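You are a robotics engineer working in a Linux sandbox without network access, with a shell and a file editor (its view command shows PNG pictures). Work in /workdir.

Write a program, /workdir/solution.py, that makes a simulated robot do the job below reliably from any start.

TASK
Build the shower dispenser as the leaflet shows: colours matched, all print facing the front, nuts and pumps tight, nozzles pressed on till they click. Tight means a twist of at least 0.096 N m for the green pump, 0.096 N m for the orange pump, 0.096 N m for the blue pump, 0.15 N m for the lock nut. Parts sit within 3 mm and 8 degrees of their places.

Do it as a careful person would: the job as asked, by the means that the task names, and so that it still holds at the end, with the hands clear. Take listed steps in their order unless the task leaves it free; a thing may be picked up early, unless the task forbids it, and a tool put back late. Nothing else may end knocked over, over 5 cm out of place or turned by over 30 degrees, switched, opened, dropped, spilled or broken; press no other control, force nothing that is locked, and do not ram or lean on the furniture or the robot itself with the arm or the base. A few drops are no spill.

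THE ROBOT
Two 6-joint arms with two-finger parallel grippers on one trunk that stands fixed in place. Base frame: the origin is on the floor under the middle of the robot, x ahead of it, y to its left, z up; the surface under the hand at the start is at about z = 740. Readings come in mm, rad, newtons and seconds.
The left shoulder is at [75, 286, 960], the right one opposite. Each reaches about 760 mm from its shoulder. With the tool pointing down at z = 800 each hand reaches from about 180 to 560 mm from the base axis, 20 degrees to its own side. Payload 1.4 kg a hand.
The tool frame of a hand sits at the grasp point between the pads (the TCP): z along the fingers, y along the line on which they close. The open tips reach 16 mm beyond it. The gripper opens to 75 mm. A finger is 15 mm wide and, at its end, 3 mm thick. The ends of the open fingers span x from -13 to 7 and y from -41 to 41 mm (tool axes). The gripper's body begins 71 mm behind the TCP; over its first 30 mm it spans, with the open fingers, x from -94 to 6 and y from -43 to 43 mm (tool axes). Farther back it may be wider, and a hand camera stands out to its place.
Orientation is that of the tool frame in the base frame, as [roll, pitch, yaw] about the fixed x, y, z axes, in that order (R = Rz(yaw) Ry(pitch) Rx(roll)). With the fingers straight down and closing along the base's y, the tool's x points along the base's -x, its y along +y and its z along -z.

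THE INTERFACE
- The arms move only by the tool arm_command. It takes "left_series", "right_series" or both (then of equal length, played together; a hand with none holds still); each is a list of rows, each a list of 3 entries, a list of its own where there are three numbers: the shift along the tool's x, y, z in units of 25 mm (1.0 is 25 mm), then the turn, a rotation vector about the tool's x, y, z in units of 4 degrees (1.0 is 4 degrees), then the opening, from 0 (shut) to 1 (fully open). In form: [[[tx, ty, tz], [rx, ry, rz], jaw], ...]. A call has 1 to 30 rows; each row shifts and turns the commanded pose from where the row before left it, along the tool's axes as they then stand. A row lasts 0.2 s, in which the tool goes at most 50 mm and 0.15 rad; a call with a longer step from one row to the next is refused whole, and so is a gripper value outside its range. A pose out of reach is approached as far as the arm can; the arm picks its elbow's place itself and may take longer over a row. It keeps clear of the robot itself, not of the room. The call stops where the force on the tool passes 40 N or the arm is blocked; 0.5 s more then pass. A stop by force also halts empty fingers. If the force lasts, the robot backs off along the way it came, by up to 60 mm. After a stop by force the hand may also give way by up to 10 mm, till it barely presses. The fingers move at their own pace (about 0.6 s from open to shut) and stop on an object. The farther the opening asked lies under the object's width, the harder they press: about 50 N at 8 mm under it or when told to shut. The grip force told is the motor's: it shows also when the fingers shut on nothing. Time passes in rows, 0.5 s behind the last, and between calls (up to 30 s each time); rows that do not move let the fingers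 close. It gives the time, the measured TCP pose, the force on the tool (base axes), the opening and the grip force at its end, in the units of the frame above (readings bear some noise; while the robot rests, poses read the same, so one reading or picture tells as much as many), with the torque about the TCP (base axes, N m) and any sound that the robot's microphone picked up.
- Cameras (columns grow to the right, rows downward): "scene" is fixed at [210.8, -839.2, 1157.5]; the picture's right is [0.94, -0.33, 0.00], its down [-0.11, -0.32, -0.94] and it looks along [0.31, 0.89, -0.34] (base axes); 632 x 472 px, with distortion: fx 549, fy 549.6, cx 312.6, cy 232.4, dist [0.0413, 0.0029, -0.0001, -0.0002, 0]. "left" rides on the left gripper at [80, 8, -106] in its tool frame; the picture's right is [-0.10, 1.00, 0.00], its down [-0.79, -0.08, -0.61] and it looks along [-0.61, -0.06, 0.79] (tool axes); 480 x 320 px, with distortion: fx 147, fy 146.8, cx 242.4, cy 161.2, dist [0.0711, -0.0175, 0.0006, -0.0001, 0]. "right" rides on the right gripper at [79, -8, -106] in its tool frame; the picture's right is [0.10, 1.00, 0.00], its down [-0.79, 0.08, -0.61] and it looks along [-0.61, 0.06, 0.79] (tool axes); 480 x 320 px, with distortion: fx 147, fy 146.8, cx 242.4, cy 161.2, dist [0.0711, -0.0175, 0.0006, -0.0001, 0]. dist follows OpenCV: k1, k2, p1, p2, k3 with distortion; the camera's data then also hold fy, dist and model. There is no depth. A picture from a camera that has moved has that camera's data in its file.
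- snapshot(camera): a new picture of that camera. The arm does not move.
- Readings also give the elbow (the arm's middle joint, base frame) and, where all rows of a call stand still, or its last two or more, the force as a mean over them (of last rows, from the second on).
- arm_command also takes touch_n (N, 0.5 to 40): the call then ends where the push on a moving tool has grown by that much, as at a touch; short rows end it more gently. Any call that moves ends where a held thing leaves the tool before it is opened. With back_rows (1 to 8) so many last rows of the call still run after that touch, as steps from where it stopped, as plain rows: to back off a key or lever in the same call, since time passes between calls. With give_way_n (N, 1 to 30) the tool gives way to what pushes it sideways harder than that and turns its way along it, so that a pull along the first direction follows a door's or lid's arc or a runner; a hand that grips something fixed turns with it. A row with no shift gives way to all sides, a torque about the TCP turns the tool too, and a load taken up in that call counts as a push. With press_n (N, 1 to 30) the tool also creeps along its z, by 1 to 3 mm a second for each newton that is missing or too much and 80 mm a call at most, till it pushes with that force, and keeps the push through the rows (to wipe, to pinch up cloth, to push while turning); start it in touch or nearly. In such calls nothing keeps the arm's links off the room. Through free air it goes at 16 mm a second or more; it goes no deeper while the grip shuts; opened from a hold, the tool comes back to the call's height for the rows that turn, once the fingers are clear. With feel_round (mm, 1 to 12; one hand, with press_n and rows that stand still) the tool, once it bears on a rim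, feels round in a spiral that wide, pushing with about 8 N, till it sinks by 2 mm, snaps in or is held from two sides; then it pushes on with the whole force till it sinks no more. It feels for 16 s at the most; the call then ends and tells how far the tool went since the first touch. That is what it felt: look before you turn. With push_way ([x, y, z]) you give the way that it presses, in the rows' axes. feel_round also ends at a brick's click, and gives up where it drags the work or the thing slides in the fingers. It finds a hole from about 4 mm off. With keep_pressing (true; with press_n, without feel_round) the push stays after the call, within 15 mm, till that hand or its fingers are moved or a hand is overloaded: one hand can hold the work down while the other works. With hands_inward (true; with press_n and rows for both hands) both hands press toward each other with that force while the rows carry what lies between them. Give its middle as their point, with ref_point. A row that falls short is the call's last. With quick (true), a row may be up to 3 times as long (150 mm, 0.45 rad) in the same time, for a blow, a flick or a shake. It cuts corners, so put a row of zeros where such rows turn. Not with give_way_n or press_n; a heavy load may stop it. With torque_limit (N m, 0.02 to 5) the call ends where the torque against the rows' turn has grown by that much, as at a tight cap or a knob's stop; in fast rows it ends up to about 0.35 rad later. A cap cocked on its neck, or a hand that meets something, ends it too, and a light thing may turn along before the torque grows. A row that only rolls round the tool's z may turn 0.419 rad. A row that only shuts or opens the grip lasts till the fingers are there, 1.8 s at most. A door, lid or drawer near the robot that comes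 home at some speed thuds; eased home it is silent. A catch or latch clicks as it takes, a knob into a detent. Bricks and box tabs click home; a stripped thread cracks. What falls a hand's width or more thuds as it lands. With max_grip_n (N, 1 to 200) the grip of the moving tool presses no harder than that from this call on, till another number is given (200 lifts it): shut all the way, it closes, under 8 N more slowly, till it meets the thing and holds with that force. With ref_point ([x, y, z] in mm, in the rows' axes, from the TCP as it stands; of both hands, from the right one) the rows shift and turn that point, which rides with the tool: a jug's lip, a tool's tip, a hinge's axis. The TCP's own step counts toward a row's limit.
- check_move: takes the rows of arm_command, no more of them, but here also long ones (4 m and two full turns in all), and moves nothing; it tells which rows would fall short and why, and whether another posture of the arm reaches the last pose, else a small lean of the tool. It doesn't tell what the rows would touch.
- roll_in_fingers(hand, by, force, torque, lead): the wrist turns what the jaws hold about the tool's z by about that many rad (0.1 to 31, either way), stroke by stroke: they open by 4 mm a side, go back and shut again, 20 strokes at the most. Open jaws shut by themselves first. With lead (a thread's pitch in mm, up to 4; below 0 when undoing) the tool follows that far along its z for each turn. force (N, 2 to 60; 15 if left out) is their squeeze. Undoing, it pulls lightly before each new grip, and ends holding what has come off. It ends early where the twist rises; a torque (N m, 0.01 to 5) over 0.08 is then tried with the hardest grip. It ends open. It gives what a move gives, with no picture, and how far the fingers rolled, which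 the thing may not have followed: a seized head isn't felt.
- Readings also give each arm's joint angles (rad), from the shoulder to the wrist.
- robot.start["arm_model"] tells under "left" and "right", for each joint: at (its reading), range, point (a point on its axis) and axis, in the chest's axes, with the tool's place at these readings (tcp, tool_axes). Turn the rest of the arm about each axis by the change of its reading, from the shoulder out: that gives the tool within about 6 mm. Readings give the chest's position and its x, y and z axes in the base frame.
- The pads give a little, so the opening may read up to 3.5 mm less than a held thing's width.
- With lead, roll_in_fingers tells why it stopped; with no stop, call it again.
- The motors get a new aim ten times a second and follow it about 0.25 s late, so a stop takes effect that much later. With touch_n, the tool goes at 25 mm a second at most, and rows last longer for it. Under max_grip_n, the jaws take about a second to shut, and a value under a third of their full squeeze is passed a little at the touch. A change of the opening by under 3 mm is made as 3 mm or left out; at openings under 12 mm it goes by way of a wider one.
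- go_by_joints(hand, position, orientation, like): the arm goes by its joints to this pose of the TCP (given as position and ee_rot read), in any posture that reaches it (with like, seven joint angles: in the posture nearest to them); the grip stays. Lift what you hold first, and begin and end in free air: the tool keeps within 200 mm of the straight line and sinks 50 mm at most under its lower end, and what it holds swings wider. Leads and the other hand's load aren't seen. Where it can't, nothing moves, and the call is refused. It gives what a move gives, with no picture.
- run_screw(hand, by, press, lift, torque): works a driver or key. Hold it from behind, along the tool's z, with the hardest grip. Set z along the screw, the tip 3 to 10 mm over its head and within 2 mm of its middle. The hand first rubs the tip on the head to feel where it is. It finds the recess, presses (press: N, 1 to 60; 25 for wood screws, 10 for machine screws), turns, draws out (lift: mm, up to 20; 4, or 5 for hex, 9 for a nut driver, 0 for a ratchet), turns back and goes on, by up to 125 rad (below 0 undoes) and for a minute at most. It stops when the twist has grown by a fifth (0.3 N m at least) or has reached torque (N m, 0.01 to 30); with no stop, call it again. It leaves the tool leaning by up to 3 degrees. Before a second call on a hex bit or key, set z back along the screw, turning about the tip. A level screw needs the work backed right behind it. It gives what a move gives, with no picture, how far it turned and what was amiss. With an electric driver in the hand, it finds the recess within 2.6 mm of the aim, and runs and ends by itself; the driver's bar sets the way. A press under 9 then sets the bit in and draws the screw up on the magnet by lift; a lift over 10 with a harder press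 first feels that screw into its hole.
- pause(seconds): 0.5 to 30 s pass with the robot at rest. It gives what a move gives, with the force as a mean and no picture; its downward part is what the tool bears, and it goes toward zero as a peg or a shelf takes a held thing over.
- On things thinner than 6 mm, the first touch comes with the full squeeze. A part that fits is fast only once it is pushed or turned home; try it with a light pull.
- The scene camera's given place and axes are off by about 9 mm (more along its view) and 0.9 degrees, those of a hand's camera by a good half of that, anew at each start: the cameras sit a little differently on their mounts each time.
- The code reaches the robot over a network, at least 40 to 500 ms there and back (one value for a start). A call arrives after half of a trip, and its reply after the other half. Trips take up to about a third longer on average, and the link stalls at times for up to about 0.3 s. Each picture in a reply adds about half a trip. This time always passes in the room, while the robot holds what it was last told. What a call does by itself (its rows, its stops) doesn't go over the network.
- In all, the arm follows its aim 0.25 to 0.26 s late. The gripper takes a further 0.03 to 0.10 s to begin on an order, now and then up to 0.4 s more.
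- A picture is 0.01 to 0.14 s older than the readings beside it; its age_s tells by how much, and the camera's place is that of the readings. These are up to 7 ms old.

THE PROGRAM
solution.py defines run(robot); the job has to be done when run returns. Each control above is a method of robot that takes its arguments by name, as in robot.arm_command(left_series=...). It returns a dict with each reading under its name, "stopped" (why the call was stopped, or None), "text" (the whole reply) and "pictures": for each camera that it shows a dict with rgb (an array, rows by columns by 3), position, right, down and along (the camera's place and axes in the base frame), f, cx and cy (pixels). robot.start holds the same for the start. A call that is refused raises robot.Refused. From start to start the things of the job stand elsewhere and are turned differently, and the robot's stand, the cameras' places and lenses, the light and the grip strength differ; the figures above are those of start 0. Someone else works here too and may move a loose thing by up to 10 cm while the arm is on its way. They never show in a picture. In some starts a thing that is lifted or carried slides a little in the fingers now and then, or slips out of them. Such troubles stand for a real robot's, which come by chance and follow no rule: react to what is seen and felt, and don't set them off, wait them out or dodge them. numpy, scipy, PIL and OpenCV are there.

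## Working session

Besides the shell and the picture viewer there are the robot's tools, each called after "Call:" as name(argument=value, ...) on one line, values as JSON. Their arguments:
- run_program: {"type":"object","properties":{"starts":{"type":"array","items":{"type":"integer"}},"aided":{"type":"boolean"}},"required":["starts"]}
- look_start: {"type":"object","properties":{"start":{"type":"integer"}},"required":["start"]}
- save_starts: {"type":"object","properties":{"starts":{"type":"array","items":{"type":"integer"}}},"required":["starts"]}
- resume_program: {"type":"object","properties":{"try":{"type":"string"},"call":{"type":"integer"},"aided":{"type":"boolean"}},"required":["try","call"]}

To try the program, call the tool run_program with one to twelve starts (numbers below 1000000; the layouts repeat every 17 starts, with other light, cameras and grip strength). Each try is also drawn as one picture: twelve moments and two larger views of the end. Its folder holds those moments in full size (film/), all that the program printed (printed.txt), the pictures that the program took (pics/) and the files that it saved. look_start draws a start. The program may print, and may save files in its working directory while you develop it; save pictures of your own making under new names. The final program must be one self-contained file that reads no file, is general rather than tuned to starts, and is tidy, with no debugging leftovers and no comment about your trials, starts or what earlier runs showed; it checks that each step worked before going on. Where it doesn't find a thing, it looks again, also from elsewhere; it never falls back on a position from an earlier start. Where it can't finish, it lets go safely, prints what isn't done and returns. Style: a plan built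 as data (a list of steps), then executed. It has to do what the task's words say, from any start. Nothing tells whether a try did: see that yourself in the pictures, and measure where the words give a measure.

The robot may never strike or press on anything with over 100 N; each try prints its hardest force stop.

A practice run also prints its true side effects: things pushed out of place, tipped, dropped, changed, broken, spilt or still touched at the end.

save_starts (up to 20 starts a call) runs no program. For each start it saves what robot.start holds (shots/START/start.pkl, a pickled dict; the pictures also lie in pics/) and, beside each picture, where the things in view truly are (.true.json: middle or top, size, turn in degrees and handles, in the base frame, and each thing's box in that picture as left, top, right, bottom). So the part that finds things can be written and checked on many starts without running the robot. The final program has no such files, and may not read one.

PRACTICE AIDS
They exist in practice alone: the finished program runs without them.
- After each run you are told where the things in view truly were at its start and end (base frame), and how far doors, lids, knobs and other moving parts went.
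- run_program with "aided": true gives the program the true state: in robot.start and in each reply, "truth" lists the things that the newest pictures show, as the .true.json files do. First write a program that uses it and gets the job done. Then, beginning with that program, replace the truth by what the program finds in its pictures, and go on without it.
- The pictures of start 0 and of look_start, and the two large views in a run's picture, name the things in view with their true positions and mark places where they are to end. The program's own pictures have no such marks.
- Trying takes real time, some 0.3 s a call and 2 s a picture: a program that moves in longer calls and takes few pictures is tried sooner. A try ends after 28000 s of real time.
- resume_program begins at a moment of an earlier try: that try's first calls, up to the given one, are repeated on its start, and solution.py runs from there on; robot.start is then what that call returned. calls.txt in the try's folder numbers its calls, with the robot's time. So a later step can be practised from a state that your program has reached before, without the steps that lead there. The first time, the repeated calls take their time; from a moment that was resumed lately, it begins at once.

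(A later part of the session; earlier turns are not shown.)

```bash
cd /workdir && cat src/g_map.py
```

```text
# ---------------------------------------------------------------- the map

RESTING = np.array([8, 8, 0.2, 0.002, 0.002, 0.15])
LOOSE = np.array([8, 8, 6, 0.2, 0.2, 0.2])
SLIDE = np.array([0.2, 0.03, 0.45, 0.002, 0.01, 0.002])     # between the pads; z is up, y the closing line
SLID = np.array([1, 0.08, 1.1, 0.005, 0.025, 0.005])
SWING = np.array([1.5, 0.1, 1.5, 0.01, 0.3, 0.01])
MODEL_ERROR = np.diag(np.array([0.2, 0.2, 0.2, 0.002, 0.002, 0.002]) ** 2)
HALO = 0.3      # pixels by which all outlines of a thing may seem too wide or too narrow
Edges = namedtuple("Edges", "points ways weights contrasts ridges outward")


def copied(values):
    return {name: value.copy() if isinstance(value, np.ndarray) else value for name, value in values.items()}


class Map:
    """Where the things are and how the arms truly lie, estimated together in one Kalman filter."""

    def __init__(self, start):
        self.arms = [Arm(name, start, k * ARM_SPREAD.size) for k, name in enumerate(("left", "right"))]
        self.things = make_things(2 * ARM_SPREAD.size)
        self.random = np.random.default_rng(0)
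        self.forget()

    def forget(self):
        """Starts afresh: no thing is known, and the arms have their usual errors."""
        self.spread = np.diag(np.r_[np.tile(ARM_SPREAD.ravel(), 2), np.ones(6 * len(self.things))] ** 2)
        for arm in self.arms:
            arm.errors = USUAL_ERRORS.copy()
        for thing in self.things.values():
            self.lose(thing)

    def known(self, *without):
        return [thing for thing in self.things.values() if thing.known and thing.base.known and thing not in without]

    def put(self, thing, pose, spread, parent=None):
        """Takes the thing to be at this pose, to within this spread in its parent's axes."""
        thing.parent, thing.known = parent, True
        thing.local = pose if parent is None else inverse(parent.pose) @ pose
        self.spread[thing.slot, :] = self.spread[:, thing.slot] = 0
        self.loosen(thing, spread)

    def lose(self, thing):
        """Keeps a thing's last pose only as a hint for the search."""
        thing.local, thing.parent, thing.known = thing.pose, None, False
        thing.votes = np.zeros_like(thing.votes)

    def remember(self):
        nodes = [self, *self.arms, *self.things.values()]
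        return [(node, copied(vars(node))) for node in nodes]

    @staticmethod
    def recall(memory):
        for node, values in memory:
            vars(node).update(copied(values))

    def in_sight(self, eye, points, but=None):
        """Which of the points no known thing hides from the eye, but for one."""
        rays, depth = unit(points - eye), np.inf
        for thing in (thing for thing in self.known() if thing.base is not but):
            depth = np.minimum(depth, thing.kind.cast(apply(inverse(thing.pose), eye), rays @ thing.pose[:3, :3])[0])
        return depth > norm(points - eye) - 2

    def loosen(self, thing, spread):
        """Adds to the doubt about a thing's pose; a held one slides between the pads and swings about them."""
        ways = np.eye(6) * spread
        if thing.parent in self.arms:
            up = unit(thing.parent.pose[2, :3] * [1, 0, 1])
            ways = lever(thing.local[:3, 3] - PAD) @ np.kron(np.eye(2), np.c_[np.cross(Y, up), Y, up]) @ ways
        self.spread[np.ix_(thing.slot, thing.slot)] += ways @ ways.T

    def effects(self, node):
        """How each unknown shifts and turns a thing or a tool, about the room's origin."""
        matrix = np.zeros((6, len(self.spread)))
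        if isinstance(node, Arm):
            matrix[:, node.slot] = node.effects(node.tool_at, node.q)
        elif node is not None:
            axes = np.eye(3) if node.parent is None else node.parent.pose[:3, :3]
            matrix = self.effects(node.parent)
            matrix[:, node.slot] = lever(-node.pose[:3, 3]) @ np.kron(np.eye(2), axes)
        return matrix

    def absorb(self, change):
        for arm in self.arms:
            arm.errors = arm.errors + change[arm.slot].reshape(ARM_SPREAD.shape)
        for thing in self.known():
            thing.local = nudged(thing.local, change[thing.slot])

    def enter(self, picture):
        """Forgets what held only for the posture of this arm's last picture."""
        arm = picture.arm
        keep, slot = np.exp(-norm(picture.q - arm.last_look) / 0.7), arm.slot.reshape(-1, 6)[WOBBLE]
        arm.last_look = picture.q
        arm.errors[WOBBLE] *= keep
        self.spread[slot, :] *= keep
        self.spread[:, slot] *= keep
        self.spread[slot, slot] += (1 - keep ** 2) * ARM_SPREAD[WOBBLE] ** 2
        picture.place()

    # ------------------------------------------------------------ searching by paint

    def scores(self, thing, backdrops, poses):
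        """How well the paints in the pictures agree with the thing at each pose, at most 1."""
        parts = [part for part in self.things.values()
                 if part is thing or (part.base is thing and not thing.known and part.kind.radius > 60)]
        agreement, seen = np.sum([backdrop.evidence(part.kind, poses @ inverse(thing.pose) @ part.pose)
                                  for part in parts for backdrop in backdrops], 0)
        scores = agreement / (seen + 0.2 * np.sqrt(len(backdrops)))
        return scores - (thing.kind.faces_us & (poses[:, 0, 1] < 0.5))

    def best_pose(self, thing, backdrops, poses, jitter, scales=(0.5, 0.3, 0.17, 0.1)):
        """The pose that agrees best with the pictures, starting from these; and its score."""
        middle = frame(thing.kind.middle)
        for scale in (*scales, 0):
            scores = self.scores(thing, backdrops, poses)
            order = np.argsort(-scores)[:12]
            best = poses[order[0]], scores[order[0]]
            steps = scale * self.random.standard_normal((25, len(order), 6)) @ jitter
            steps[0] = 0
            poses = (nudged(poses[order] @ middle, steps) @ inverse(middle)).reshape(-1, 4, 4)
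        return best

    def search_resting(self, thing, backdrops, rest_, radius):
        """Looks for the thing in one of its ways of resting, within this radius of its last place."""
        mark, spots = thing.kind.marks[0], [np.zeros((0, 3))]
        centre = apply(rest_, mark.centre)
        for backdrop in backdrops:
            rays = backdrop.picture.rays(np.argwhere(backdrop.open_map(mark.paint)[::2, ::2] > 50)[:, ::-1] * 2.0)
            eye, rays = backdrop.picture.pose[:3, 3], rays[rays[:, 2] < -0.1]
            points = eye + rays * (centre[2] - eye[2]) / rays[:, 2:]
            on_table = (np.abs(points[:, :2] - [550, 0]) < [400, 680]).all(1)
            spots.append(points[on_table & (norm((points - thing.middle)[:, :2]) < radius + thing.kind.radius)])
        cells, votes = np.unique((np.vstack(spots) / 8).round() * 8 * [1, 1, 0], axis=0, return_counts=True)
        if not len(cells):
            return None, 0
        count = int(np.clip(12 * len(cells), 400, 2500))
        chosen = cells[self.random.choice(len(cells), count, p=np.sqrt(votes) / np.sqrt(votes).sum())]
        poses = frame(chosen, about(Z, self.random.uniform(0, 2 * np.pi, count))) @ frame(-centre * [1, 1, 0]) @ rest_
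        jitter = np.diag([8 + thing.kind.radius / 5, 8 + thing.kind.radius / 5, 0, 0, 0, 0.6])
        pose, _ = self.best_pose(thing, backdrops, poses, jitter)
        turned = nudged(pose @ frame(mark.centre), np.outer(np.arange(0, 360, 3) * DEG, np.eye(6)[5]))
        return self.best_pose(thing, backdrops, turned @ frame(-mark.centre), jitter / 4)

    def search_anyhow(self, thing, backdrops, radius):
        """Looks for the thing in any pose, where several pictures show its paint with nothing to explain it."""
        mark, span = thing.kind.marks[0], np.arange(-radius, radius, 5)
        points = np.float32(grid(thing.middle[0] + span, thing.middle[1] + span, TABLE + np.arange(3, 190, 5)))
        votes = sum(backdrop.paint_at(mark.paint, points, norm(points - backdrop.picture.pose[:3, 3]) + 6)
                    for backdrop in backdrops)
        points = points[votes > max(1.3, 0.7 * votes.max())]
        if not len(points):
            return None, 0
        spots = points[self.random.choice(len(points), 100)]
        spots[::2] = [points[norm(points - spot) < norm(np.ptp(mark.points, axis=0))].mean(0) for spot in spots[::2]]
        turns = Rotation.random(3000, random_state=self.random).as_matrix()
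        poses = frame(spots.repeat(30, 0), turns) @ frame(-mark.centre)
        jitter = np.diag([8, 8, 8, 0.6, 0.6, 0.6])
        pose, _ = self.best_pose(thing, backdrops, poses, jitter, (0.7, 0.5, 0.4, 0.3, 0.2))
        turned = frame(apply(pose, mark.centre), turns) @ frame(-mark.centre)
        return self.best_pose(thing, backdrops, np.concatenate([[pose], turned]), jitter, (0.4, 0.3, 0.2, 0.12, 0.07))

    # ------------------------------------------------------------ measuring by edges

    def edge_points(self, picture, thing):
        """Points along those lines of the thing that show in the picture."""
        pose, eye = thing.pose, picture.pose[:3, 3]
        start, end, styles = thing.kind.lines(apply(inverse(pose), eye))
        lengths = np.minimum(norm(picture.pixels(apply(pose, start)) - picture.pixels(apply(pose, end))), 300) / 2.5
        counts = np.maximum(lengths.round(), 1).astype(int)
        points, line = subdivide(start, end, counts)
        ways, styles, weights = unit(end - start)[line], styles[line], np.minimum(lengths / counts, 1)[line]
        pixels, normals, _ = self.edge_geometry(picture, pose, points, ways)
        probes = pixels + normals * np.array([0, -0.7, 0.7, -2.5, 2.5])[:, None, None]
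        depth, paint, hand = picture.cast(np.clip(probes, -50, picture.size + 50), self.known())
        keep = picture.shows(pixels) & (depth[0] > norm(apply(pose, points) - eye) - 0.8)
        keep &= (hand[1:3] == hand[3:]).all(0)
        keep &= (paint[1] != paint[2]) | (styles != Shape.EDGE) | (paint[1] == PAINTS.index("steel"))
        outward = np.sign(depth[2] - depth[1]) * (np.abs(depth[2] - depth[1]) > 8) * (styles == Shape.EDGE)
        values = points, ways, weights, CONTRASTS[paint[1], paint[2]], styles == Shape.RIDGE, outward
        return Edges(*[value[keep] for value in values])

    @staticmethod
    def edge_geometry(picture, pose, points, ways):
        """Pixels and normals of edge points, and how a step of the thing moves them along the normals."""
        placed = apply(pose, points)
        pixels = picture.pixels(placed)
        slopes = (picture.pixels(placed + 0.01 * np.eye(3)[:, None]) - pixels) / 0.01
        normals = unit(np.einsum("kna,nk->na", slopes, ways @ pose[:3, :3].T))[:, ::-1] * [1, -1]
        pull = np.einsum("kna,na->nk", slopes, normals)
        return pixels, normals, np.c_[pull, np.cross(placed - pose[:3, 3], pull)]

    def fit(self, picture, thing, prior):
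        """Moves the thing onto its edges in the picture; gives the fit's quality and its normal equations."""
        expected = thing.pose
        to_local = np.eye(4) if thing.parent is None else inverse(thing.parent.pose)
        edges = self.edge_points(picture, thing)
        if edges.weights.sum() < 6:
            return None
        slopes = self.edge_geometry(picture, expected, edges.points, edges.ways)[2]
        doubt = np.sqrt(((slopes @ prior) * slopes).sum(1).mean())
        if doubt > 2:
            at_middle = lever(thing.middle - expected[:3, 3])
            jitter = 1.3 * np.linalg.cholesky(at_middle @ prior @ at_middle.T + 1e-9 * np.eye(6)).T
            steps = self.random.standard_normal((int(min(40 * doubt ** 2, 1200)), 6)) @ jitter
            poses = nudged(expected @ frame(thing.kind.middle), steps) @ frame(-thing.kind.middle)
            backdrop = Backdrop(picture, self.known(thing))
            thing.local = to_local @ self.best_pose(thing, [backdrop], poses, jitter)[0]
        prior = np.pad(prior, (0, 1)) + np.diag([0] * 6 + [HALO ** 2])
        for k, reach in enumerate([3, 3, 2, 2, 1.3, 1.3, 0.9, 0.9][0 if doubt > 2 else 3 if doubt > 0.9 else 5:]):
            if doubt > 0.9 and k % 2 == (doubt <= 2):
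                edges = self.edge_points(picture, thing)
                if edges.weights.sum() < 6:
                    return None
            pixels, normals, slopes = self.edge_geometry(picture, thing.pose, edges.points, edges.ways)
            offsets, clarity = picture.edge_offsets(pixels, normals, edges.contrasts, edges.ridges, reach)
            slopes, step = np.c_[slopes, edges.outward], np.r_[step_between(expected, thing.pose), 0]
            offsets += slopes @ step
            trust = clarity * edges.weights / np.sqrt(1 + edges.weights.sum() / 60) / (0.55 * reach) ** 2
            for _ in range(4):
                weighted = slopes.T * trust / (1 + ((offsets - slopes @ step) / (0.8 * reach)) ** 2) ** 2
                information, pull = weighted @ slopes, weighted @ offsets
                step = np.linalg.solve(np.eye(7) + prior @ information, prior @ pull)
            thing.local = to_local @ nudged(expected, step[:6])
        quality = (clarity * edges.weights) @ (np.abs(offsets - slopes @ step) < 0.8) / edges.weights.sum()
        shared = information[:6, 6] / (information[6, 6] + HALO ** -2)
        return quality, information[:6, :6] - np.outer(shared, information[6, :6]), pull[:6] - shared * pull[6]

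    def measure(self, picture, thing, least=0.42):
        """Corrects the map by the thing's edges. Gives the fit's quality, or None if too little is in view."""
        if not len(thing.kind.edges) or not picture.shows(picture.pixels(thing.middle), -100):
            return None
        link = self.effects(thing)
        link[:, picture.arm.slot] -= picture.arm.effects(picture.arm.camera_at, picture.q)
        link = lever(thing.pose[:3, 3]) @ link
        prior, before = link @ self.spread @ link.T, thing.local
        result = self.fit(picture, thing, prior + MODEL_ERROR)
        thing.local = before
        if result is None:
            return None
        quality, information, pull = result
        damping = np.linalg.inv(np.eye(6) + information @ (prior + MODEL_ERROR))
        surprise = (damping @ pull) @ (prior + MODEL_ERROR) @ (damping @ pull)
        if quality >= least and surprise < 40:
            gain = self.spread @ link.T @ damping
            self.spread -= gain @ information @ link @ self.spread
            self.spread = (self.spread + self.spread.T) / 2
            self.absorb(gain @ pull)
            picture.place()
            return quality
        return 0.0

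    def take_in(self, picture, *wanted):
        """Measures the known things in a picture, these first; gives the quality of each one's fit."""
        self.enter(picture)
        others = sorted(self.known(*wanted), key=lambda thing: -len(thing.kind.marks) * thing.kind.radius)
        fits = {thing: self.measure(picture, thing, thing.kind.least if thing in wanted else 0.6) for thing in [*wanted, *others]}
        for thing in fits:
            if fits[thing] and (thing.parent is None or (thing.parent in self.arms and not thing.sure)):
                self.read_sign(picture, thing)
        return fits

    def take_in_held(self, picture, load, *wanted):
        """The same with a load among the wanted things, which may have slid or swung in the fingers."""
        self.enter(picture)
        up, trials = unit(load.parent.pose[2, :3] * [1, 0, 1]), []
        guesses = [(load.local, SLIDE, 0), (load.gripped, 2 * SLIDE, 0.08), (load.local, SWING, 0.27)]     # with their doubts
        guesses += [(shifted(load.local, -drop * up), SLID, 0.14) for drop in (4, 8, 12, 16)]
        guesses += [(shifted(load.local, shift), SLID, 0.25) for shift in about(Y, np.arange(1, 8) * np.pi / 4) @ (-5 * up)]
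        memory = self.remember()
        for local, spread, doubt in guesses:
            doubt *= 0.45 / load.kind.least     # faint things fit wrong poses more easily
            if not trials or trials[0][0] < 0.9 - doubt:
                load.local = local
                self.loosen(load, spread)
                quality = self.measure(picture, load, least=0.1) or 0
                trials.append((quality - doubt, load.local if doubt else local, spread))
                self.recall(memory)
                picture.place()
        _, load.local, spread = max(trials, key=lambda trial: trial[0])
        self.loosen(load, spread)
        return self.take_in(picture, *wanted)

    def read_sign(self, picture, thing):
        """Lets a picture vote on which way round a thing is, and turns the thing's frame to the best twin."""
        sign, eye = thing.kind.sign, picture.pose[:3, 3]
        if sign is None or norm(eye - thing.middle) > sign.reach:
            return
        for twin, pose in enumerate(thing.pose @ sign.twins):
            to_eye, colours = apply(inverse(pose), eye) - sign.inner.mean(0), []
            facing = unit(to_eye) @ sign.normal
            for probes, share in ((sign.inner, 0.5), (sign.outer, 0.25)) if facing > 0.35 else ():
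                points = apply(pose, probes)
                pixels = picture.pixels(points)
                seen = picture.shows(pixels)
                seen[seen] = picture.cast(pixels[seen], self.known())[0] > norm(eye - points[seen]) - 2
                if seen.mean() >= share:
                    colours.append(sample(picture.raw, pixels[seen]).mean(0) * picture.gain / SHADES[1])
            if len(colours) == 2:
                weight = min(1, 0.6 * facing * sign.reach / norm(to_eye)) ** 2
                thing.votes[twin] = np.clip(thing.votes[twin] + weight * sign.test(*colours), -2, 2)
        thing.turn_to(thing.votes.argmax() if thing.votes.max() > thing.votes[0] + 0.25 else 0)

    # ------------------------------------------------------------ finding

    def guesses(self, thing, backdrops, radius, usual, likely):
        """Poses that the paints suggest, each with its score, its spread and how far-fetched it is, if that is known."""
        found = [(pose, self.scores(thing, backdrops, pose[None])[0] + 0.15, (RESTING if thing.kind.rests_at(pose) else LOOSE) / 5, 0)
                 for pose in likely]
        usual |= len(thing.kind.rests) == 1
        for k, rest_ in enumerate(thing.kind.rests[:1 if usual else None]):
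            guess = self.search_resting(thing, backdrops, rest_, radius)
            found.append((*guess, RESTING if len(backdrops) > 1 else RESTING * [3, 3, 1, 1, 1, 1], 0.03 * (k > 0)))
            if not usual and len(backdrops) > 1:
                found.append((*guess, LOOSE, None))
        if not usual and len(backdrops) > 1 and radius < 300:
            found.append((*self.search_anyhow(thing, backdrops, radius), LOOSE, None))
        return found

    def oddness(self, thing):
        """How far-fetched a pose is that is no way of resting: it needs another thing to lean on."""
        if height_of(thing.pose, thing.kind.corners) < -4:
            return 1.0
        others = Space([other for other in self.known(thing) if other.parent not in self.arms])
        return 0.1 if others.room(shifted(thing.pose, 5 * Z)[None], kind_skin(thing.kind))[0] < 10 else 0.35

    def bears_out(self, thing, pictures):
        """Measures a thing in all pictures; gives the fits' mean quality, or zero if too many fail."""
        fits = []
        for picture in sorted(pictures, key=lambda picture: norm(picture.pose[:3, 3] - thing.middle)):
            self.enter(picture)
            fits.append(self.measure(picture, thing, thing.kind.least + 0.1))
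        fits = np.array([fit for fit in fits if fit is not None] or [not len(thing.kind.edges)])
        return fits.mean() * (np.mean(fits > 0) >= 0.4)

    def find(self, thing, pictures, least=0.3, radius=np.inf, usual=False, likely=()):
        """Searches the pictures for a thing and checks it by its edges; says whether it is known now.

        With usual, only its usual way of resting is tried; likely poses are tried as well."""
        self.lose(thing)
        for picture in pictures:
            picture.place()
        backdrops, hint = [Backdrop(picture, self.known()) for picture in pictures], thing.pose
        guesses, trials = self.guesses(thing, backdrops, radius, usual, likely), [(0, self.remember())]
        least = max(least, max(guess[1] for guess in guesses) - 0.2)
        for pose, score, spread, doubt in guesses:
            if score >= least:
                self.put(thing, pose, spread)
                if quality := self.bears_out(thing, pictures):
                    trials.append((quality + score - (self.oddness(thing) if doubt is None else doubt), self.remember()))
                self.recall(trials[0][1])
        self.recall(max(trials, key=lambda trial: trial[0])[1])
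        if thing.known:
            thing.turn_like(hint)
            for picture in pictures:
                picture.place()
                self.read_sign(picture, thing)
        return thing.known

    def calibrate(self, pictures, landmarks):
        """Learns the arms' errors from large things; begins with another picture as long as the fits disagree."""
        trials = []
        for first in (2, 4, 0, 9, 11, 5):
            fits = defaultdict(list)
            self.forget()
            for picture in pictures[first:] + pictures[:first]:
                for thing, fit in self.take_in(picture).items():
                    if fit is not None:
                        fits[thing].append(fit)
                for thing in landmarks:
                    if not thing.known:
                        self.find(thing, [picture], least=0.42, usual=True)
            for thing in fits:
                if np.mean(fits[thing]) < 0.3:
                    self.lose(thing)
            fits = np.array([0, *itertools.chain(*fits.values())])
            trials.append((fits.sum(), self.remember()))
            if np.mean(fits > 0) > 0.85:
                break
        self.recall(max(trials, key=lambda trial: trial[0])[1])
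```

```bash
cd /workdir && cat src/k_find.py src/l_hands.py
```

```text
# ---------------------------------------------------------------- finding things

# Place of the tool, heading, pitch and roll, for the left arm; the right arm's are mirrored.
SURVEY = [((275, 330, 975), 0, -8, 0), ((340, 390, 965), 15, 0, 75), ((420, 310, 975), 5, 18, 0),
          ((345, 250, 960), -5, 0, -75), ((405, 70, 975), -25, 18, 0), ((290, 90, 980), -15, -8, 0),
          ((350, 140, 960), -25, 0, 65)]
SECOND_SURVEY = [((380, 60, 960), -30, 5, -60), ((470, 200, 965), -10, 25, 70), ((330, 440, 965), 20, 0, -70),
                 ((450, 430, 975), 25, 25, 0), ((300, 220, 950), -15, -15, 40)]
LOOKOUTS = (240, -140, 820, -25, -15, -100), (600, 520, 1000, 25, 50, 100)      # the same, least and most
SEARCH_SPOTS = [(0, 0, 140)] * 5 + [(-90, 0, 240), (0, 120, 240), (90, 0, 240), (0, -120, 240)]     # x, y and radius
MOVED = np.array([2, 2, 0.2, 0.005, 0.005, 0.04])


class Finder(Rig):
    """Looks for the things, at the start and whenever one is not where it was."""

    area = np.array([[270, -300], [540, 300]])      # where things may be put aside: two corners

    def views(self, arm, views):
        mirror = np.array([1, arm.side, 1])
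        return [arm.joints_for(aimed(place * mirror, heading * arm.side, pitch, roll * arm.side))
                for place, heading, pitch, roll in views]

    def survey(self):
        """Looks at the table from many sides with both hands, and finds all things."""
        for arm in self.arms:
            self.drive(arm, [arm.resting])
        pictures, things = [], self.things
        flasks = [things[f"{colour} flask"] for colour in COLOURS]
        for views in (SURVEY, SECOND_SURVEY):
            for arm in self.arms:
                for q in self.views(arm, views):
                    with contextlib.suppress(Trouble):
                        self.travel(arm, q)
                    self.look(arm)
                    pictures.append(self.picture)
            self.map.calibrate(pictures, [things["stand"], things["bar"], *flasks])
            for usual, thing in itertools.product((True, False), [things["leaflet"], things["rack"], *flasks, things["holder"], *things.values()]):
                if not thing.known and thing.kind.marks:
                    self.map.find(thing, pictures, least=0.16 if thing is things["holder"] else 0.25, usual=usual)
            self.place_supports()
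            if all(thing.known for thing in things.values()):
                break
        places = np.array([thing.middle[:2] for thing in self.map.known()]).reshape(-1, 2)
        self.area = np.array([places.min(0, initial=300), places.max(0, initial=0)])
        for name in ("first nut", "second nut"):
            things[name].votes[0] += 1      # laid out for the job, they stand the right way up unless seen otherwise

    def place_supports(self):
        """The wood under the bar and under the nameplates is best told from what rests on it."""
        bar, plates = self.things["bar"], [self.things[f"{colour} nameplate"] for colour in COLOURS]
        if bar.known:
            self.map.put(self.things["cradle"], shifted(bar.pose, -10 * Z), RESTING / 10)
        if all(plate.known for plate in plates):
            middle = min(plates, key=lambda plate: sum(norm(plate.middle - other.middle) for other in plates))
            self.map.put(self.things["holder"], frame([*middle.middle[:2], TABLE], about(Z, yaw_of(middle.pose))), RESTING / 10)

    def postures(self):
        """For each arm, many postures to look from."""
        found = {}
        for arm in self.arms:
            x, y, z, heading, pitch, roll = self.map.random.uniform(*LOOKOUTS, (12000, 6)).T
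            outward = np.arctan2(y * arm.side - arm.root[1], x - arm.root[0]) / DEG
            poses = aimed(np.c_[x, y * arm.side, z], outward + heading, pitch, roll)
            found[arm] = arm.joints_for(poses[arm.leeway(poses).min(1) > 0.15])
        return found

    def lookouts(self, arm, target, normal, earlier):
        """Cost, arm, posture and eye of the best free views of a point: near, against its normal, and new."""
        q = self.postures[arm]
        tools, cameras = arm.tool_at(q), arm.camera_at(q)
        x, y, z = apply(inverse(cameras), target).T
        to_eye = cameras[:, :3, 3] - target
        facing = np.ones(len(q)) if normal is None else unit(to_eye) @ normal
        costs = norm(to_eye) / 100 + 2 * (1 - facing) + 0.3 * norm(q - arm.q) + (arm is not self.busy)
        for picture in earlier:
            costs += 3 * np.exp((unit(to_eye) @ unit(picture.pose[:3, 3] - target) - 1) / 0.15)
        good = (np.abs(x) < 0.9 * z) & (np.abs(y + 0.45 * z) < 0.3 * z) & (facing > 0.45) & (norm(to_eye) > 120)
        if not all(thing.known for thing in self.things.values() if thing.kind.grasps):
            good &= np.minimum(tools[:, 2, 3], cameras[:, 2, 3]) > TABLE + 165
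        best = np.flatnonzero(good)[np.argsort(costs[good])][:250]
        best = best[self.space().arm_room(arm, q[best], self.skin(arm)) >= 16][:60]
        return [(costs[k], arm, q[k], cameras[k, :3, 3]) for k in best]

    def go_to_view(self, points, normal=None, earlier=(), within=None):
        """Takes an empty hand to where its camera shows these points; says whether there is such a place."""
        choices = [choice for arm in self.arms if not self.held(arm) for choice in self.lookouts(arm, points.mean(0), normal, earlier)]
        choices = (choice for choice in sorted(choices, key=lambda choice: choice[0]) if self.map.in_sight(choice[3], points, within).mean() > 0.7)
        for _, arm, q, _ in itertools.islice(choices, 3):
            with contextlib.suppress(Trouble):
                self.travel(arm, q)
                return True
        return False

    def inspect(self, thing):
        """Looks at those sides of a thing that may bear its sign, until it is sure which one does."""
        sign = thing.kind.sign
        for pose in (thing.pose @ sign.twins)[thing.votes[0] - thing.votes <= SURE]:
            if not thing.sure and self.go_to_view(apply(pose, sign.inner[::3]), pose[:3, :3] @ sign.normal):
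                self.is_there(self.busy, thing)

    def add_view(self, point, pictures, within=None):
        """Adds a picture of a point from a new side; says whether there was one to be had."""
        if found := self.go_to_view(point[None], earlier=pictures, within=within):
            self.look(self.busy)
            pictures.append(self.picture)
        return found

    def holds_up(self, thing, likely):
        """Looks closely from several sides at a thing that was just found, and finds it once more in these views."""
        pictures, guess = [], thing.pose
        for _ in range(3):
            self.add_view(apply(thing.pose, thing.kind.marks[0].centre), pictures, within=thing)
        return len(pictures) < 2 or self.map.find(thing, pictures, least=0.28, radius=25, likely=[guess, *likely])

    def search(self, thing, pictures=(), likely=()):
        """Finds a thing anew: round its last place first, then farther and farther from it."""
        pictures, last = list(pictures), thing.middle
        if pictures and self.map.find(thing, pictures, least=0.42, radius=120) and self.holds_up(thing, likely):
            return
        self.map.lose(thing)
        space = self.space()
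        for x, y, radius in SEARCH_SPOTS:
            spot = last + [x, y, 0]
            spot[2] = max(space.maps[2][space.cells(spot)], TABLE) + 10
            thing.local = shifted(thing.local, last - thing.middle)
            if self.add_view(spot, pictures) and len(pictures) > 2:
                if self.map.find(thing, pictures, least=0.28, radius=radius, likely=likely) and self.holds_up(thing, likely):
                    return
        for arm in self.arms:
            if not self.held(arm):
                for q in self.views(arm, SURVEY):
                    self.travel(arm, q)
                    self.look(arm)
                    pictures.append(self.picture)
                if self.map.find(thing, pictures[-len(SURVEY):], least=0.25) and self.holds_up(thing, likely):
                    return
        raise Trouble(f"the {thing.name} was not found")

    def is_there(self, arm, thing):
        """Looks whether a loose thing still is about where it was, and finds it anew if not."""
        good = thing.kind.least + 0.12
        self.map.loosen(thing, MOVED)
        if self.look(arm, thing) and self.fits[thing] > good:
            return True
        self.map.loosen(thing, LOOSE * [1, 1, 0.2, 0.3, 0.3, 1])
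        if (self.map.take_in(self.picture, thing)[thing] or 0) > good:
            return True
        self.search(thing, [self.picture])
        return False


# ---------------------------------------------------------------- taking and setting down

IN_HAND = np.array([1.5, 0.5, 1.5, 0.012, 0.04, 0.012])


def no_cost(arm, tools):
    return 0.0


def lean_cost(degrees):
    """A cost of tool poses that lean by more than so much."""
    return lambda arm, tools: 1.5 * REGRASP_COST * (-tools[:, 2, 2] < np.cos(degrees * DEG))


class Hands(Finder):
    """Takes things, and regrips them by way of the table."""

    def tool_for(self, thing, pose, rise=0.0):
        """The tool's pose that puts the held thing at this pose, or so much higher."""
        return shifted(pose @ inverse(thing.local), rise * Z)

    def close_on(self, thing, arm, grasp):
        """Grips a thing and says so; does nothing more if a look shows that it lies elsewhere."""
        before, arm.jaw = thing.pose, min((grasp.width + 2 * TAKING_GAP) / 75, 1.0)
        self.travel(arm, arm.joints_for(shifted(thing.pose @ grasp.pose, HOVER * Z)))
        if not self.is_there(arm, thing) or norm(step_between(before, thing.pose) * [1, 1, 1, 50, 50, 50]) > 12:
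            return False
        tool = thing.pose @ grasp.pose
        thing.tried.append(tool)
        on_table = height_of(tool, self.skin(arm)) < 2.5
        self.come_down(arm, shifted(tool, 4 * on_table * Z))
        if on_table:
            self.ease(arm, shifted(tool, -2.5 * Z))
        if norm((tool - arm.pose)[:3, 3]) > 7:
            self.map.lose(thing)
            raise Trouble(f"the fingers did not get round the {thing.name}")
        self.grip(arm, 0)
        if not -4.5 < arm.opening - grasp.width < 2.5:
            self.map.lose(thing)
            raise Trouble(f"the fingers did not close on the {thing.name}")
        self.map.put(thing, arm.pose @ self.squeezed(inverse(arm.pose) @ thing.pose, grasp), IN_HAND, arm)
        thing.gripped = thing.local
        return True

    def take(self, thing, arm, grasp):
        """Grips and lifts a thing, unless it has been moved."""
        lift = lift_for(self.space(thing), thing.kind, thing.pose)
        if self.close_on(thing, arm, grasp):
            self.glide(arm, shifted(arm.pose, lift * Z))
            self.look(arm, thing)

    @staticmethod
    def squeezed(local, grasp):
        """A thing's pose in the hand once the pads have centred it and squared it up."""
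        pads = grasp.pose @ frame(PAD)
        step = step_between(frame(PAD), local @ pads) * [1, 0, 1, 0, 1, 0]
        return nudged(frame(PAD), step) @ inverse(pads)

    def let_go(self, arm, thing, pose, spread, parent=None):
        """Opens the fingers a little and draws them up off the thing, which should then have this pose."""
        self.map.put(thing, pose, spread, parent)
        self.relax(arm)
        self.grip(arm, arm.opening + 1 + 2 * (LEAVING_GAP if parent else TAKING_GAP))
        self.glide(arm, shifted(arm.pose, HOVER * Z), speed=80)

    def carry_over(self, thing, pose, rise):
        """Carries the held thing to this height over a pose."""
        self.travel(thing.parent, thing.parent.joints_for(self.tool_for(thing, pose, rise)))

    def correct(self, thing, pose, rise):
        """The same tool pose after a new look; it may be only a small turn from where the tool is."""
        tool = self.tool_for(thing, pose, rise)
        if norm(step_between(thing.parent.pose, tool)[3:]) > 0.3:
            raise Trouble(f"the {thing.name} has swung in the fingers")
        return tool

    def set_down(self, thing, pose):
        """Sets the held thing on the table."""
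        def leant():
            return pose @ spared(thing.kind, pose, inverse(thing.local))[0] @ thing.local

        arm = thing.parent
        self.carry_over(thing, leant(), 25)
        self.look(arm, thing)
        self.ease(arm, self.correct(thing, leant(), -2.5), speed=35)
        self.let_go(arm, thing, pose, RESTING * [0.4, 0.4, 1, 1, 1, 0.4])
        self.is_there(arm, thing)

    def next_carry(self, thing, goals, goal_cost):
        """The first carry on the thing's way to one of these poses, with as few ways of parking as will do."""
        space, parks = self.space(thing), thing.kind.parks
        for rests in [[], parks[:1], parks] if tilt_of(thing.pose) < 0.5 else [[], parks]:
            spots = parking(space, thing.kind, self.area, rests)
            carry = Carrier(self.arms, space, thing, goals, spots, goal_cost).first_carry()
            if carry and (carry.cost < 2 * REGRASP_COST or rests is parks):
                return carry
        raise NoGrasp(f"no grasp takes the {thing.name} to its place")

    def fetch(self, thing, goals, goal_cost=no_cost, oriented=False):
        """Gets the thing into a hand that can take it to one of the goals; gives that goal's number.

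        goals is a function that gives their poses as they are known by then. With oriented, the thing is
        turned over until it is known which way round it is."""
        doubts = 2 * oriented
        for _ in range(16):
            if not thing.known:
                self.search(thing)
            if doubts and not thing.sure and thing.parent is None:
                self.inspect(thing)
            carry = self.next_carry(thing, goals(), goal_cost)
            if thing.parent not in self.arms:
                self.take(thing, carry.arm, carry.grasp)
            elif carry.goal is None:
                self.set_down(thing, carry.pose)
            elif thing.sure or not doubts:
                return carry.goal
            else:
                doubts -= 1
                with contextlib.suppress(NoGrasp):
                    self.put_aside(thing)
        raise Trouble(f"the {thing.name} did not come into a fit grasp")

    def put_aside(self, thing, allowed=None):
        """Moves a thing to a free spot of the table; allowed is a function that says which spots may be used."""
        for rests in (thing.kind.parks[:1], thing.kind.parks):
            spots = parking(self.space(thing), thing.kind, self.area, rests, allowed)
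            with contextlib.suppress(NoGrasp):
                choice = self.fetch(thing, lambda: spots, lambda arm, tools: norm(tools[:, :3, 3] - thing.middle) / 400)
                return self.set_down(thing, spots[choice])
        raise NoGrasp(f"there is no spot for the {thing.name}")

    def lay_down(self, thing):
        """Lowers the held thing onto a free spot of the table just as it lies in the fingers, and lets go."""
        arm = thing.parent
        lowest = height_of(arm.pose, self.skin(arm))
        spots = parking(self.space(), thing.kind, self.area, [shifted(thing.pose, -thing.pose[:3, 3] * [1, 1, 0] - lowest * Z)])
        costs = strain(arm, self.tool_for(thing, spots), HOVER, least=0.02)
        if not np.isfinite(costs).any():
            raise Trouble(f"there is no spot for the {thing.name}")
        self.carry_over(thing, spots[costs.argmin()], 25)
        self.ease(arm, self.tool_for(thing, spots[costs.argmin()], -2.5), speed=35)
        self.let_go(arm, thing, spots[costs.argmin()], LOOSE)
        self.map.lose(thing)

    def empty_hands(self, but=None):
        for load in filter(None, map(self.held, self.arms)):
            if load is not but:
                try:
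                    self.put_aside(load)
                except NoGrasp:
                    self.lay_down(load)

    def get_clear(self):
        """Opens an empty hand, and draws the hand up till it and its load are clear of all things."""
        arm = self.busy
        if not self.held(arm) and arm.jaw == 0:
            self.grip(arm, arm.opening + 1 + 2 * LEAVING_GAP)
        poses = shifted(arm.pose, np.outer(np.arange(0, 160, 10), Z))
        poses = poses[:np.argmin(np.r_[arm.leeway(poses).min(1) > 0, False])]
        clear = self.space().room(poses, self.skin(arm)) >= 10
        if not all(thing.known for thing in self.things.values() if thing.kind.grasps):
            clear &= poses[:, 2, 3] > TABLE + 150
        if len(poses) and not clear[0]:
            self.glide(arm, poses[np.argmax(clear) if clear.any() else -1], speed=60)
```

```bash
cd /workdir && cat dev.py lg.py rh.py | head -220
```

```text
# dev wrapper: logging, truth comparison, state for resuming
from devv import *
import traceback
def f1(x): return np.array2string(np.asarray(x,float),precision=1,separator=',').replace(' ','').replace('.,',',').replace('.]',']')
class Spy:
    def __init__(s,r): s.r=r;s.start=r.start;s.Refused=r.Refused;s.n=0;s.t=0;s.truth=None;s.last=None;s.log=open('log.txt','w',buffering=1);s.npic=0;s.peak=None
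    def say(s,*a): print(f'[{s.n}|{s.t:.0f}]',*a,file=s.log)
    def __getattr__(s,k):
        def f(**a):
            r=getattr(s.r,k)(**a);s.n+=1;s.t=r.get('t',s.t)
            if k=='snapshot': s.truth=r.get('truth');s.npic+=1
            else:
                s.peak=max((getattr(s,'peak',None) or r['left_wrist_force'],r['left_wrist_force'],r['right_wrist_force']),key=lambda f:f[2]);s.last=r
                odd=[l for l in r['text'].split('\n') if not l.startswith(('left','right','t:','chest','stops so far'))]
                if odd or r['stopped']: s.say('!!',k,r['stopped'],odd)
            return r
        return f
def short(t): return t.name[0]+t.name.split()[-1][:3] if ' ' in t.name else t.name
def pname(p): return None if p is None else p.name
def state(R):
    M=R.map
    return dict(n=R.robot.n,spread=M.spread.astype(np.float32),area=getattr(R,'area',None),arms=[{k:getattr(a,k) for k in('errors','aim','droop','jaw','last_look','tint','q','opening','mount','root','swing')} for a in M.arms],
      things={n:(t.local,pname(t.parent),t.known,t.votes) for n,t in M.things.items()},gripped={n:t.gripped for n,t in M.things.items()},extra={k:v for k,v in vars(R).items() if k in('done','clicked','astray')},busy=R.arms.index(R.busy))
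def restore(R,S):
    M=R.map;M.spread=S['spread'].astype(float);R.area=S['area'];nodes={**M.things,**{a.name:a for a in M.arms},None:None}
    for a,d in zip(M.arms,S['arms']): vars(a).update(d)
    for n,(l,p,k,pl) in S['things'].items(): t=M.things[n];t.local,t.parent,t.known,t.votes=l,nodes[p],k,(pl if np.shape(pl)==t.votes.shape else t.votes)
    for n,g in S.get('gripped',{}).items(): M.things[n].gripped=g
    vars(R).update(S.get('extra',{}));R.busy=R.arms[S.get('busy',0)]
def save(R,tag=''):
    os.makedirs('st',exist_ok=True);pickle.dump(state(R),open(f'st/{R.robot.n}.pkl','wb'));R.robot.say('== state',R.robot.n,tag)
def resumed(cls,robot,run,n,st):
    first=pickle.load(open(f'/workdir/shots/{st}/start.pkl','rb'));spy=Spy(robot);spy.start=first;spy.n=n
    R=cls(spy);restore(R,pickle.load(open(f'/workdir/runs/{run}/st/{n}.pkl','rb')));return R
def rel_truth(R,t):
    """estimate minus truth, relative to the stand (stand axes)"""
    T=truth_poses(R.robot.truth or[]);st=R.things['stand']
    if 'stand' not in T or t is st: return ''
    c=[x for x in R.robot.truth if x['name'].replace('lock ','')==('nut' if 'nut' in t.name else t.name)]
    if not c: return ''
    pts=apply(t.pose,t.kind.corners);mid=(pts.min(0)+pts.max(0))/2 if tilt_of(t.pose)>.5 else t.middle
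    x=min(c,key=lambda x:norm(x['centre']-mid));tr=apply(inverse(T['stand']),x['centre'])
    return f"true{f1(tr)}y{wrap(x['yaw']*DEG-yaw_of(T['stand']))/DEG:.0f}t{x['tilt']:.0f} err{f1(apply(inverse(st.pose),mid)-tr)}"
def traced(cls):
    class D(cls):
        def look(s,arm,*w):
            err=None
            try: r=super().look(arm,*w)
            except Trouble as e: err=e
            got=s.fits
            os.makedirs('lk',exist_ok=True);P=s.picture
            pickle.dump(s.robot.truth,open(f'lk/{s.robot.n}.tru','wb'));pickle.dump((state(s),P.arm.side,P.raw,P.focal,P.centre,P.dist),open(f'lk/{s.robot.n}.pkl','wb'))
            s.robot.say(' look',arm.name[0],*[f"{short(t)}:{-1 if got[t] is None else got[t]:.2f}".replace('0.','.')+(' '+rel_truth(s,t) if t is w[-1] or t.parent is arm else '') for t in w if got[t] is not None or t is w[-1]],'bad',*[short(t) for t,v in got.items() if v==0 and t not in w])
            if err: raise err
            return r
        def ease(s,arm,pose,*a,**k):
            super().ease(arm,pose,*a,**k);m=step_between(pose,arm.pose);s.robot.say(' ease miss',f1(m[:3]),f1(m[3:]/DEG),'lag',f1((arm.aim-arm.q)*1000))
        def grip(s,arm,*a,**k):
            super().grip(arm,*a,**k);s.robot.say(' grip',f1(a),'->',arm.opening,s.robot.last[arm.name+'_finger_force'])
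        def take(s,t,arm,g):
            T=t.pose@g.pose;s.robot.say('take',t.name,arm.name,f1(t.pose[:3,3]),'head',round(yaw_of(T@frame(rotation=DOWN))/DEG),'pitch',round(np.arccos(-T[2,2])/DEG),'w',g.width);return super().take(t,arm,g)
        def set_down(s,t,p):
            s.robot.say('set_down',t.name,f1(p[:3,3]),round(yaw_of(p)/DEG),round(tilt_of(p)/DEG));return super().set_down(t,p)
        def insert(s,t,*a,**k):
            s.robot.say('insert',t.name);return super().insert(t,*a,**k)
        def slot_in(s,t,*a,**k):
            s.robot.say('slot_in',t.name);return super().slot_in(t,*a,**k)
        def grope(s,t,h,poses,**k):
            super().grope(t,h,poses,**k);m=step_between(poses[-1],s.place_on(t,h));s.robot.say(' grope',len(poses),'at',f1(s.place_on(t,h)[:3,3]),'miss',f1(m[:3]),f1(m[3:]/DEG))
        def feel_in(s,t,h,seat,rim,aside):
            r=super().feel_in(t,h,seat,rim,aside);s.robot.say(' feel_in',r,f1(aside),f'{s.rise_over(t,h,seat)-rim:.1f}');return r
        def grip_in_place(s,t):
            s.robot.say('grip_in_place');return super().grip_in_place(t)
        def rebase(s):
            if s.astray: s.robot.say(' rebase',*[round(a.distance_to(a.aim)) for a in s.arms])
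            return super().rebase()
        def press(s,a):
            s.robot.peak=None;p=a.pose;n=s.robot.n;so=pressing(a,a.q)[1];r=super().press(a);m=step_between(p,a.pose);s.robot.say(' press',r,f'soft {so:.1f} calls',s.robot.n-n,f1(m[:3]),f1(m[3:]/DEG),f1(s.robot.peak));return r
        def let_go(s,arm,t,*a):
            super().let_go(arm,t,*a)
            if 'nozzle' in t.name and t.parent: s.look_at_work(arm,t)
        def search(s,t,*a,**k):
            s.robot.say('search',t.name,f1(t.middle));save(s,'search');r=super().search(t,*a,**k);s.robot.say(' found',f1(t.middle),'tilt',round(tilt_of(t.pose)/DEG),'yaw',round(wrap(yaw_of(t.pose)-yaw_of(s.things['stand'].pose))/DEG),f1(t.votes),rel_truth(s,t));return r
        def inspect(s,t):
            s.robot.say('inspect',t.name,f1(t.votes));super().inspect(t);s.robot.say(' inspected',f1(t.votes))
        def slide_along(s,t,p):
            s.robot.say('slide',f1(p[0]*[1,1,1/DEG]),'->',f1(p[-1]*[1,1,1/DEG]));super().slide_along(t,p);T=truth_poses(s.robot.truth or[]).get('stand')
            s.robot.say(' slid est',f1(t.pose[:2,3]),round(yaw_of(t.pose)/DEG),'true',*(() if T is None else (f1(T[:3,3]),round(yaw_of(T)/DEG))));save(s,'slid')
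        def longest_hold(s,t,p):
            r=super().longest_hold(t,p);s.robot.say(' hold',r[0].name,r[2],'of',len(p),'to',f1(p[r[2]-1][:2,3]),round(yaw_of(p[r[2]-1])/DEG));return r
        def winding(s,*a):
            r=super().winding(*a);s.robot.say(' winding',r.arm.name,*r[1:]);return r
        def stroke(s,ax,th,w,b,arc):
            r=super().stroke(ax,th,w,b,arc);a=w.arm;m=apply(inverse(ax),apply(a.pose,PAD));s.robot.say(f' stroke {arc:.0f} twist {r:.3f} lag {STIFFNESS[5]*(a.q-a.aim)[5]:.2f} tq {a.wrench[5]:.2f} open {a.opening} pad',f1(m));return r
        def scrub(s,arm,pose,*a):
            super().scrub(arm,pose,*a);m=step_between(pose,arm.pose);s.robot.say(' scrub',a,'miss',f1(m[:3]),f1(m[3:]/DEG))
        def survey(s):
            super().survey();s.robot.say('unknown',[n for n,t in s.things.items() if not t.known]);save(s,'survey')
    for name in ['attempt']:
        def f(s,step,name=name,**k):
            s.robot.say('STEP',step.part)
            try: getattr(cls,name)(s,step,**k)
            except Trouble as e:
                s.robot.say('TROUBLE',step.part,e,[f'{x.name}' for x in traceback.extract_tb(e.__traceback__)][1:]);save(s,'trouble')
                s.troubles=getattr(s,'troubles',0)+1
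                if s.troubles>=MAXT[0]: raise KeyboardInterrupt
                raise
            s.done=getattr(s,'done',[])+[step.part];save(s,'done '+step.part)
        setattr(D,name,f)
    return D
MAXT=[4]
def full(robot,resume=None,maxt=4,stages=None):
    MAXT[0]=maxt
    R=resumed(traced(Builder),robot,*resume) if resume else traced(Builder)(Spy(robot))
    try:
        if not resume: R.survey()
        done=getattr(R,'done',[])
        left=R.carry_out([[s for s in stage if s.part not in done] for stage in PLAN[:stages]]);R.withdraw();print('left',len(left))
    except KeyboardInterrupt: print('gave up')
    except Exception: traceback.print_exc(file=R.robot.log);print('crash')
    R.robot.say('END cpu',time.process_time(),'pics',R.robot.npic)
def load_look(run,n):
    S,side,raw,f,c,d=pickle.load(open(f'/workdir/runs/{run}/lk/{n}.pkl','rb'))
    class Rb: start=pickle.load(open('/workdir/shots/0/start.pkl','rb'))
    R=Builder(Rb);restore(R,S);a=R.arms[side<0];C=chain(a.root,a.q)[0]@a.mount
    P=Picture(dict(rgb=raw,f=f[0],fy=f[1],cx=c[0],cy=c[1],dist=d,position=C[:3,3],right=C[:3,0],down=C[:3,1],along=C[:3,2]),a)
    return R,P
import sys,re,glob
run=sorted(glob.glob(f'/workdir/runs/{sys.argv[1]}*'))[0];lo=int(sys.argv[2]);hi=int(sys.argv[3]);drop=sys.argv[4] if len(sys.argv)>4 else 'ease miss|== state|^ ?grip'
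for l in open(run+'/log.txt'):
    m=re.match(r'\[(\d+)\|(\d+)\] (.*)',l)
    if not m: print(l.rstrip()[:200]);continue
    if not lo<=int(m[1])<=hi or re.search(drop,m[3]): continue
    if re.match(r"!! \w+ None \['stops so far",m[3]): continue
    s=m[3].split(' bad')[0].replace('; the commanded pose is now the measured one','')
    if s.startswith(' look'):
        w=s.split();k=[i for i,x in enumerate(w) if x.startswith('true')]
        s=' '+w[1]+' '+' '.join(x for i,x in enumerate(w[2:],2) if x.startswith(('stand','true','err')) or i+1 in k or i==len(w)-1)
    if s.startswith('!!'): s=s.split(' [')[0] if 'None' not in s else s
    print(m[1],s[:170])
# replay of held looks: previous state + this picture
from dev import *
import glob
def replay(run,n0,n1):
    ns=sorted(int(f.split('/')[-1][:-4]) for f in glob.glob(f'runs/{run}/lk/*.pkl'));ns=[n for n in ns if n0<=n<=n1]
    R,_=load_look(run,ns[0]);R.robot=type('S',(),{})()
    for t in R.things.values(): t.gripped=t.local
    for n in ns[1:]:
        R2,P2=load_look(run,n);a=R.arms[P2.arm.side<0];a.q=P2.q;a.opening=P2.arm.opening;load=R.held(a)
        if not load or not R2.held(P2.arm): break
        P2.arm=a;P2.place();R.robot.truth=R2.robot=pickle.load(open(f'runs/{run}/lk/{n}.tru','rb'))
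        built=R.built();R.map.loosen(built[0],MOVED/5);t0=time.time()
        fits=R.map.take_in_held(P2,load,*dict.fromkeys([*built,load]))
        R2.robot=R.robot
        print(run[-4:],n,short(load),f'{fits[load] or 0:.2f}',rel_truth(R,load),'was',rel_truth(R2,R2.things[load.name]).split('err')[-1],f'{time.time()-t0:.1f}s')
if __name__=='__main__':
    for a in eval(sys.argv[1]): replay(*a)
```

```bash
cd /workdir && grep TROUBLE runs/031*/log.txt | cut -c6-200 | sed 's/\[.attempt.*//' | head -60; grep -n "nozzle\|nut\b" src/d_things.py | head -30
```

```text
031_start1055/log.txt:[357|884] TROUBLE green pump the arm was stopped: stopped in row 21 (right hand): the held thing left the tool; the commanded pose is now the measured one 
031_start1057/log.txt:[291|658] TROUBLE first nut the arm was stopped: stopped in row 15 (right hand): the held thing left the tool; the commanded pose is now the measured one 
031_start1057/log.txt:[611|1359] TROUBLE blue nozzle the blue nozzle did not click 
031_start1059/log.txt:[201|456] TROUBLE bar the fingers did not close on the bar 
031_start1059/log.txt:[319|782] TROUBLE second nut the arm was stopped: stopped in row 19 (right hand): the held thing left the tool; the commanded pose is now the measured one 
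031_start1059/log.txt:[572|1289] TROUBLE blue nozzle the blue nozzle did not click 
031_start1059/log.txt:[582|1320] TROUBLE blue nozzle no grasp takes the blue nozzle to its place 
031_start1059/log.txt:[590|1352] TROUBLE blue nozzle no grasp takes the blue nozzle to its place 
031_start1059/log.txt:[640|1541] TROUBLE blue nozzle the blue nozzle was not found 
031_start1059/log.txt:[646|1559] TROUBLE blue nozzle no grasp takes the blue nozzle to its place 
031_start1059/log.txt:[652|1579] TROUBLE blue nozzle no grasp takes the blue nozzle to its place 
031_start1059/log.txt:[660|1606] TROUBLE blue nozzle no grasp takes the blue nozzle to its place 
031_start1059/log.txt:[677|1682] TROUBLE blue nozzle no grasp takes the blue nozzle to its place 
031_start1059/log.txt:[685|1718] TROUBLE blue nozzle no grasp takes the blue nozzle to its place 
031_start1059/log.txt:[699|1766] TROUBLE blue nozzle no grasp takes the blue nozzle to its place 
031_start1060/log.txt:[324|809] TROUBLE first nut the arm was stopped: stopped in row 10 (left hand): the held thing left the tool; the commanded pose is now the measured one 
031_start1061/log.txt:[320|691] TROUBLE second nut the second nut is not on its thread 
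031_start1061/log.txt:[338|726] TROUBLE second nut no grasp takes the second nut to its place 
031_start1061/log.txt:[370|814] TROUBLE second nut no grasp takes the second nut to its place 
031_start1061/log.txt:[411|909] TROUBLE second nut the fingers did not close on the second nut 
031_start1061/log.txt:[464|1046] TROUBLE second nut the fingers did not close on the second nut 
031_start1061/log.txt:[484|1094] TROUBLE second nut no grasp takes the second nut to its place 
031_start1061/log.txt:[508|1162] TROUBLE second nut no grasp takes the second nut to its place 
031_start1061/log.txt:[541|1240] TROUBLE second nut no grasp takes the second nut to its place 
031_start1061/log.txt:[575|1330] TROUBLE second nut no grasp takes the second nut to its place 
031_start1061/log.txt:[610|1434] TROUBLE second nut no grasp takes the second nut to its place 
031_start1062/log.txt:[188|582] TROUBLE stand no free way for the left arm 
031_start1062/log.txt:[188|582] TROUBLE stand no free way for the left arm 
031_start1062/log.txt:[188|582] TROUBLE stand no free way for the left arm 
031_start1062/log.txt:[188|582] TROUBLE stand no free way for the left arm 
031_start1062/log.txt:[188|582] TROUBLE stand no free way for the left arm 
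031_start1062/log.txt:[188|582] TROUBLE stand no free way for the left arm 
031_start1062/log.txt:[188|582] TROUBLE stand no free way for the left arm 
031_start1062/log.txt:[188|582] TROUBLE stand no free way for the left arm 
031_start1062/log.txt:[188|582] TROUBLE stand no free way for the left arm 
031_start1062/log.txt:[188|582] TROUBLE stand no free way for the left arm 
031_start1067/log.txt:[43|119] TROUBLE stand the stand slipped out of the fingers 
031_start1067/log.txt:[66|182] TROUBLE stand the stand slipped out of the fingers 
031_start1067/log.txt:[128|337] TROUBLE orange flask the fingers did not get round the orange flask 
031_start1067/log.txt:[148|390] TROUBLE orange flask the fingers did not get round the orange flask 
031_start1067/log.txt:[394|933] TROUBLE first nut the arm was stopped: stopped in row 20 (left hand): the held thing left the tool; the commanded pose is now the measured one 
031_start1067/log.txt:[550|1300] TROUBLE orange pump the orange pump is not on its thread 
031_start1067/log.txt:[576|1363] TROUBLE orange pump the orange pump is not on its thread 
031_start1067/log.txt:[591|1401] TROUBLE orange pump the stand is not where it was 
031_start1067/log.txt:[663|1691] TROUBLE orange pump the right arm cannot reach that far 
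031_start1067/log.txt:[677|1713] TROUBLE orange pump the orange pump is not on its thread 
031_start1067/log.txt:[692|1754] TROUBLE orange pump the stand is not where it was 
031_start1067/log.txt:[762|2185] TROUBLE orange pump the stand is not where it was 
031_start1069/log.txt:[98|211] TROUBLE orange flask the orange flask did not go all the way down 
031_start1069/log.txt:[346|725] TROUBLE first nut the arm was stopped: stopped in row 16 (left hand): the held thing left the tool; the commanded pose is now the measured one 
031_start1069/log.txt:[395|847] TROUBLE second nut the arm was stopped: stopped in row 24 (right hand): the held thing left the tool; the commanded pose is now the measured one 
031_start1069/log.txt:[520|1130] TROUBLE orange pump the orange pump did not come tight 
031_start1069/log.txt:[545|1225] TROUBLE orange pump the orange pump did not come tight 
031_start1069/log.txt:[551|1245] TROUBLE orange pump the arm was stopped: stopped in row 12 (right hand): the held thing left the tool; the commanded pose is now the measured one 
031_start1069/log.txt:[552|1245] TROUBLE blue pump the arm was stopped: stopped (right hand): the held thing left the tool; the commanded pose is now the measured one 
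031_start1069/log.txt:[647|1423] TROUBLE green nozzle the green nozzle did not click 
031_start1069/log.txt:[745|1589] TROUBLE blue nozzle the blue nozzle is not on its stem 
031_start1069/log.txt:[786|1671] TROUBLE blue nozzle the blue nozzle is not on its stem 
031_start1069/log.txt:[789|1677] TROUBLE blue nozzle the blue nozzle has swung in the fingers 
031_start1069/log.txt:[801|1701] TROUBLE blue nozzle the fingers did not get round the blue nozzle 
152:def nozzle_kind(colour):
250:    kinds = {"stand": stand_kind(), "bar": bar_kind(), "first nut": nut_kind(), "second nut": nut_kind(),
254:                  f"{colour} pump": pump_kind(colour), f"{colour} nozzle": nozzle_kind(colour)}
```

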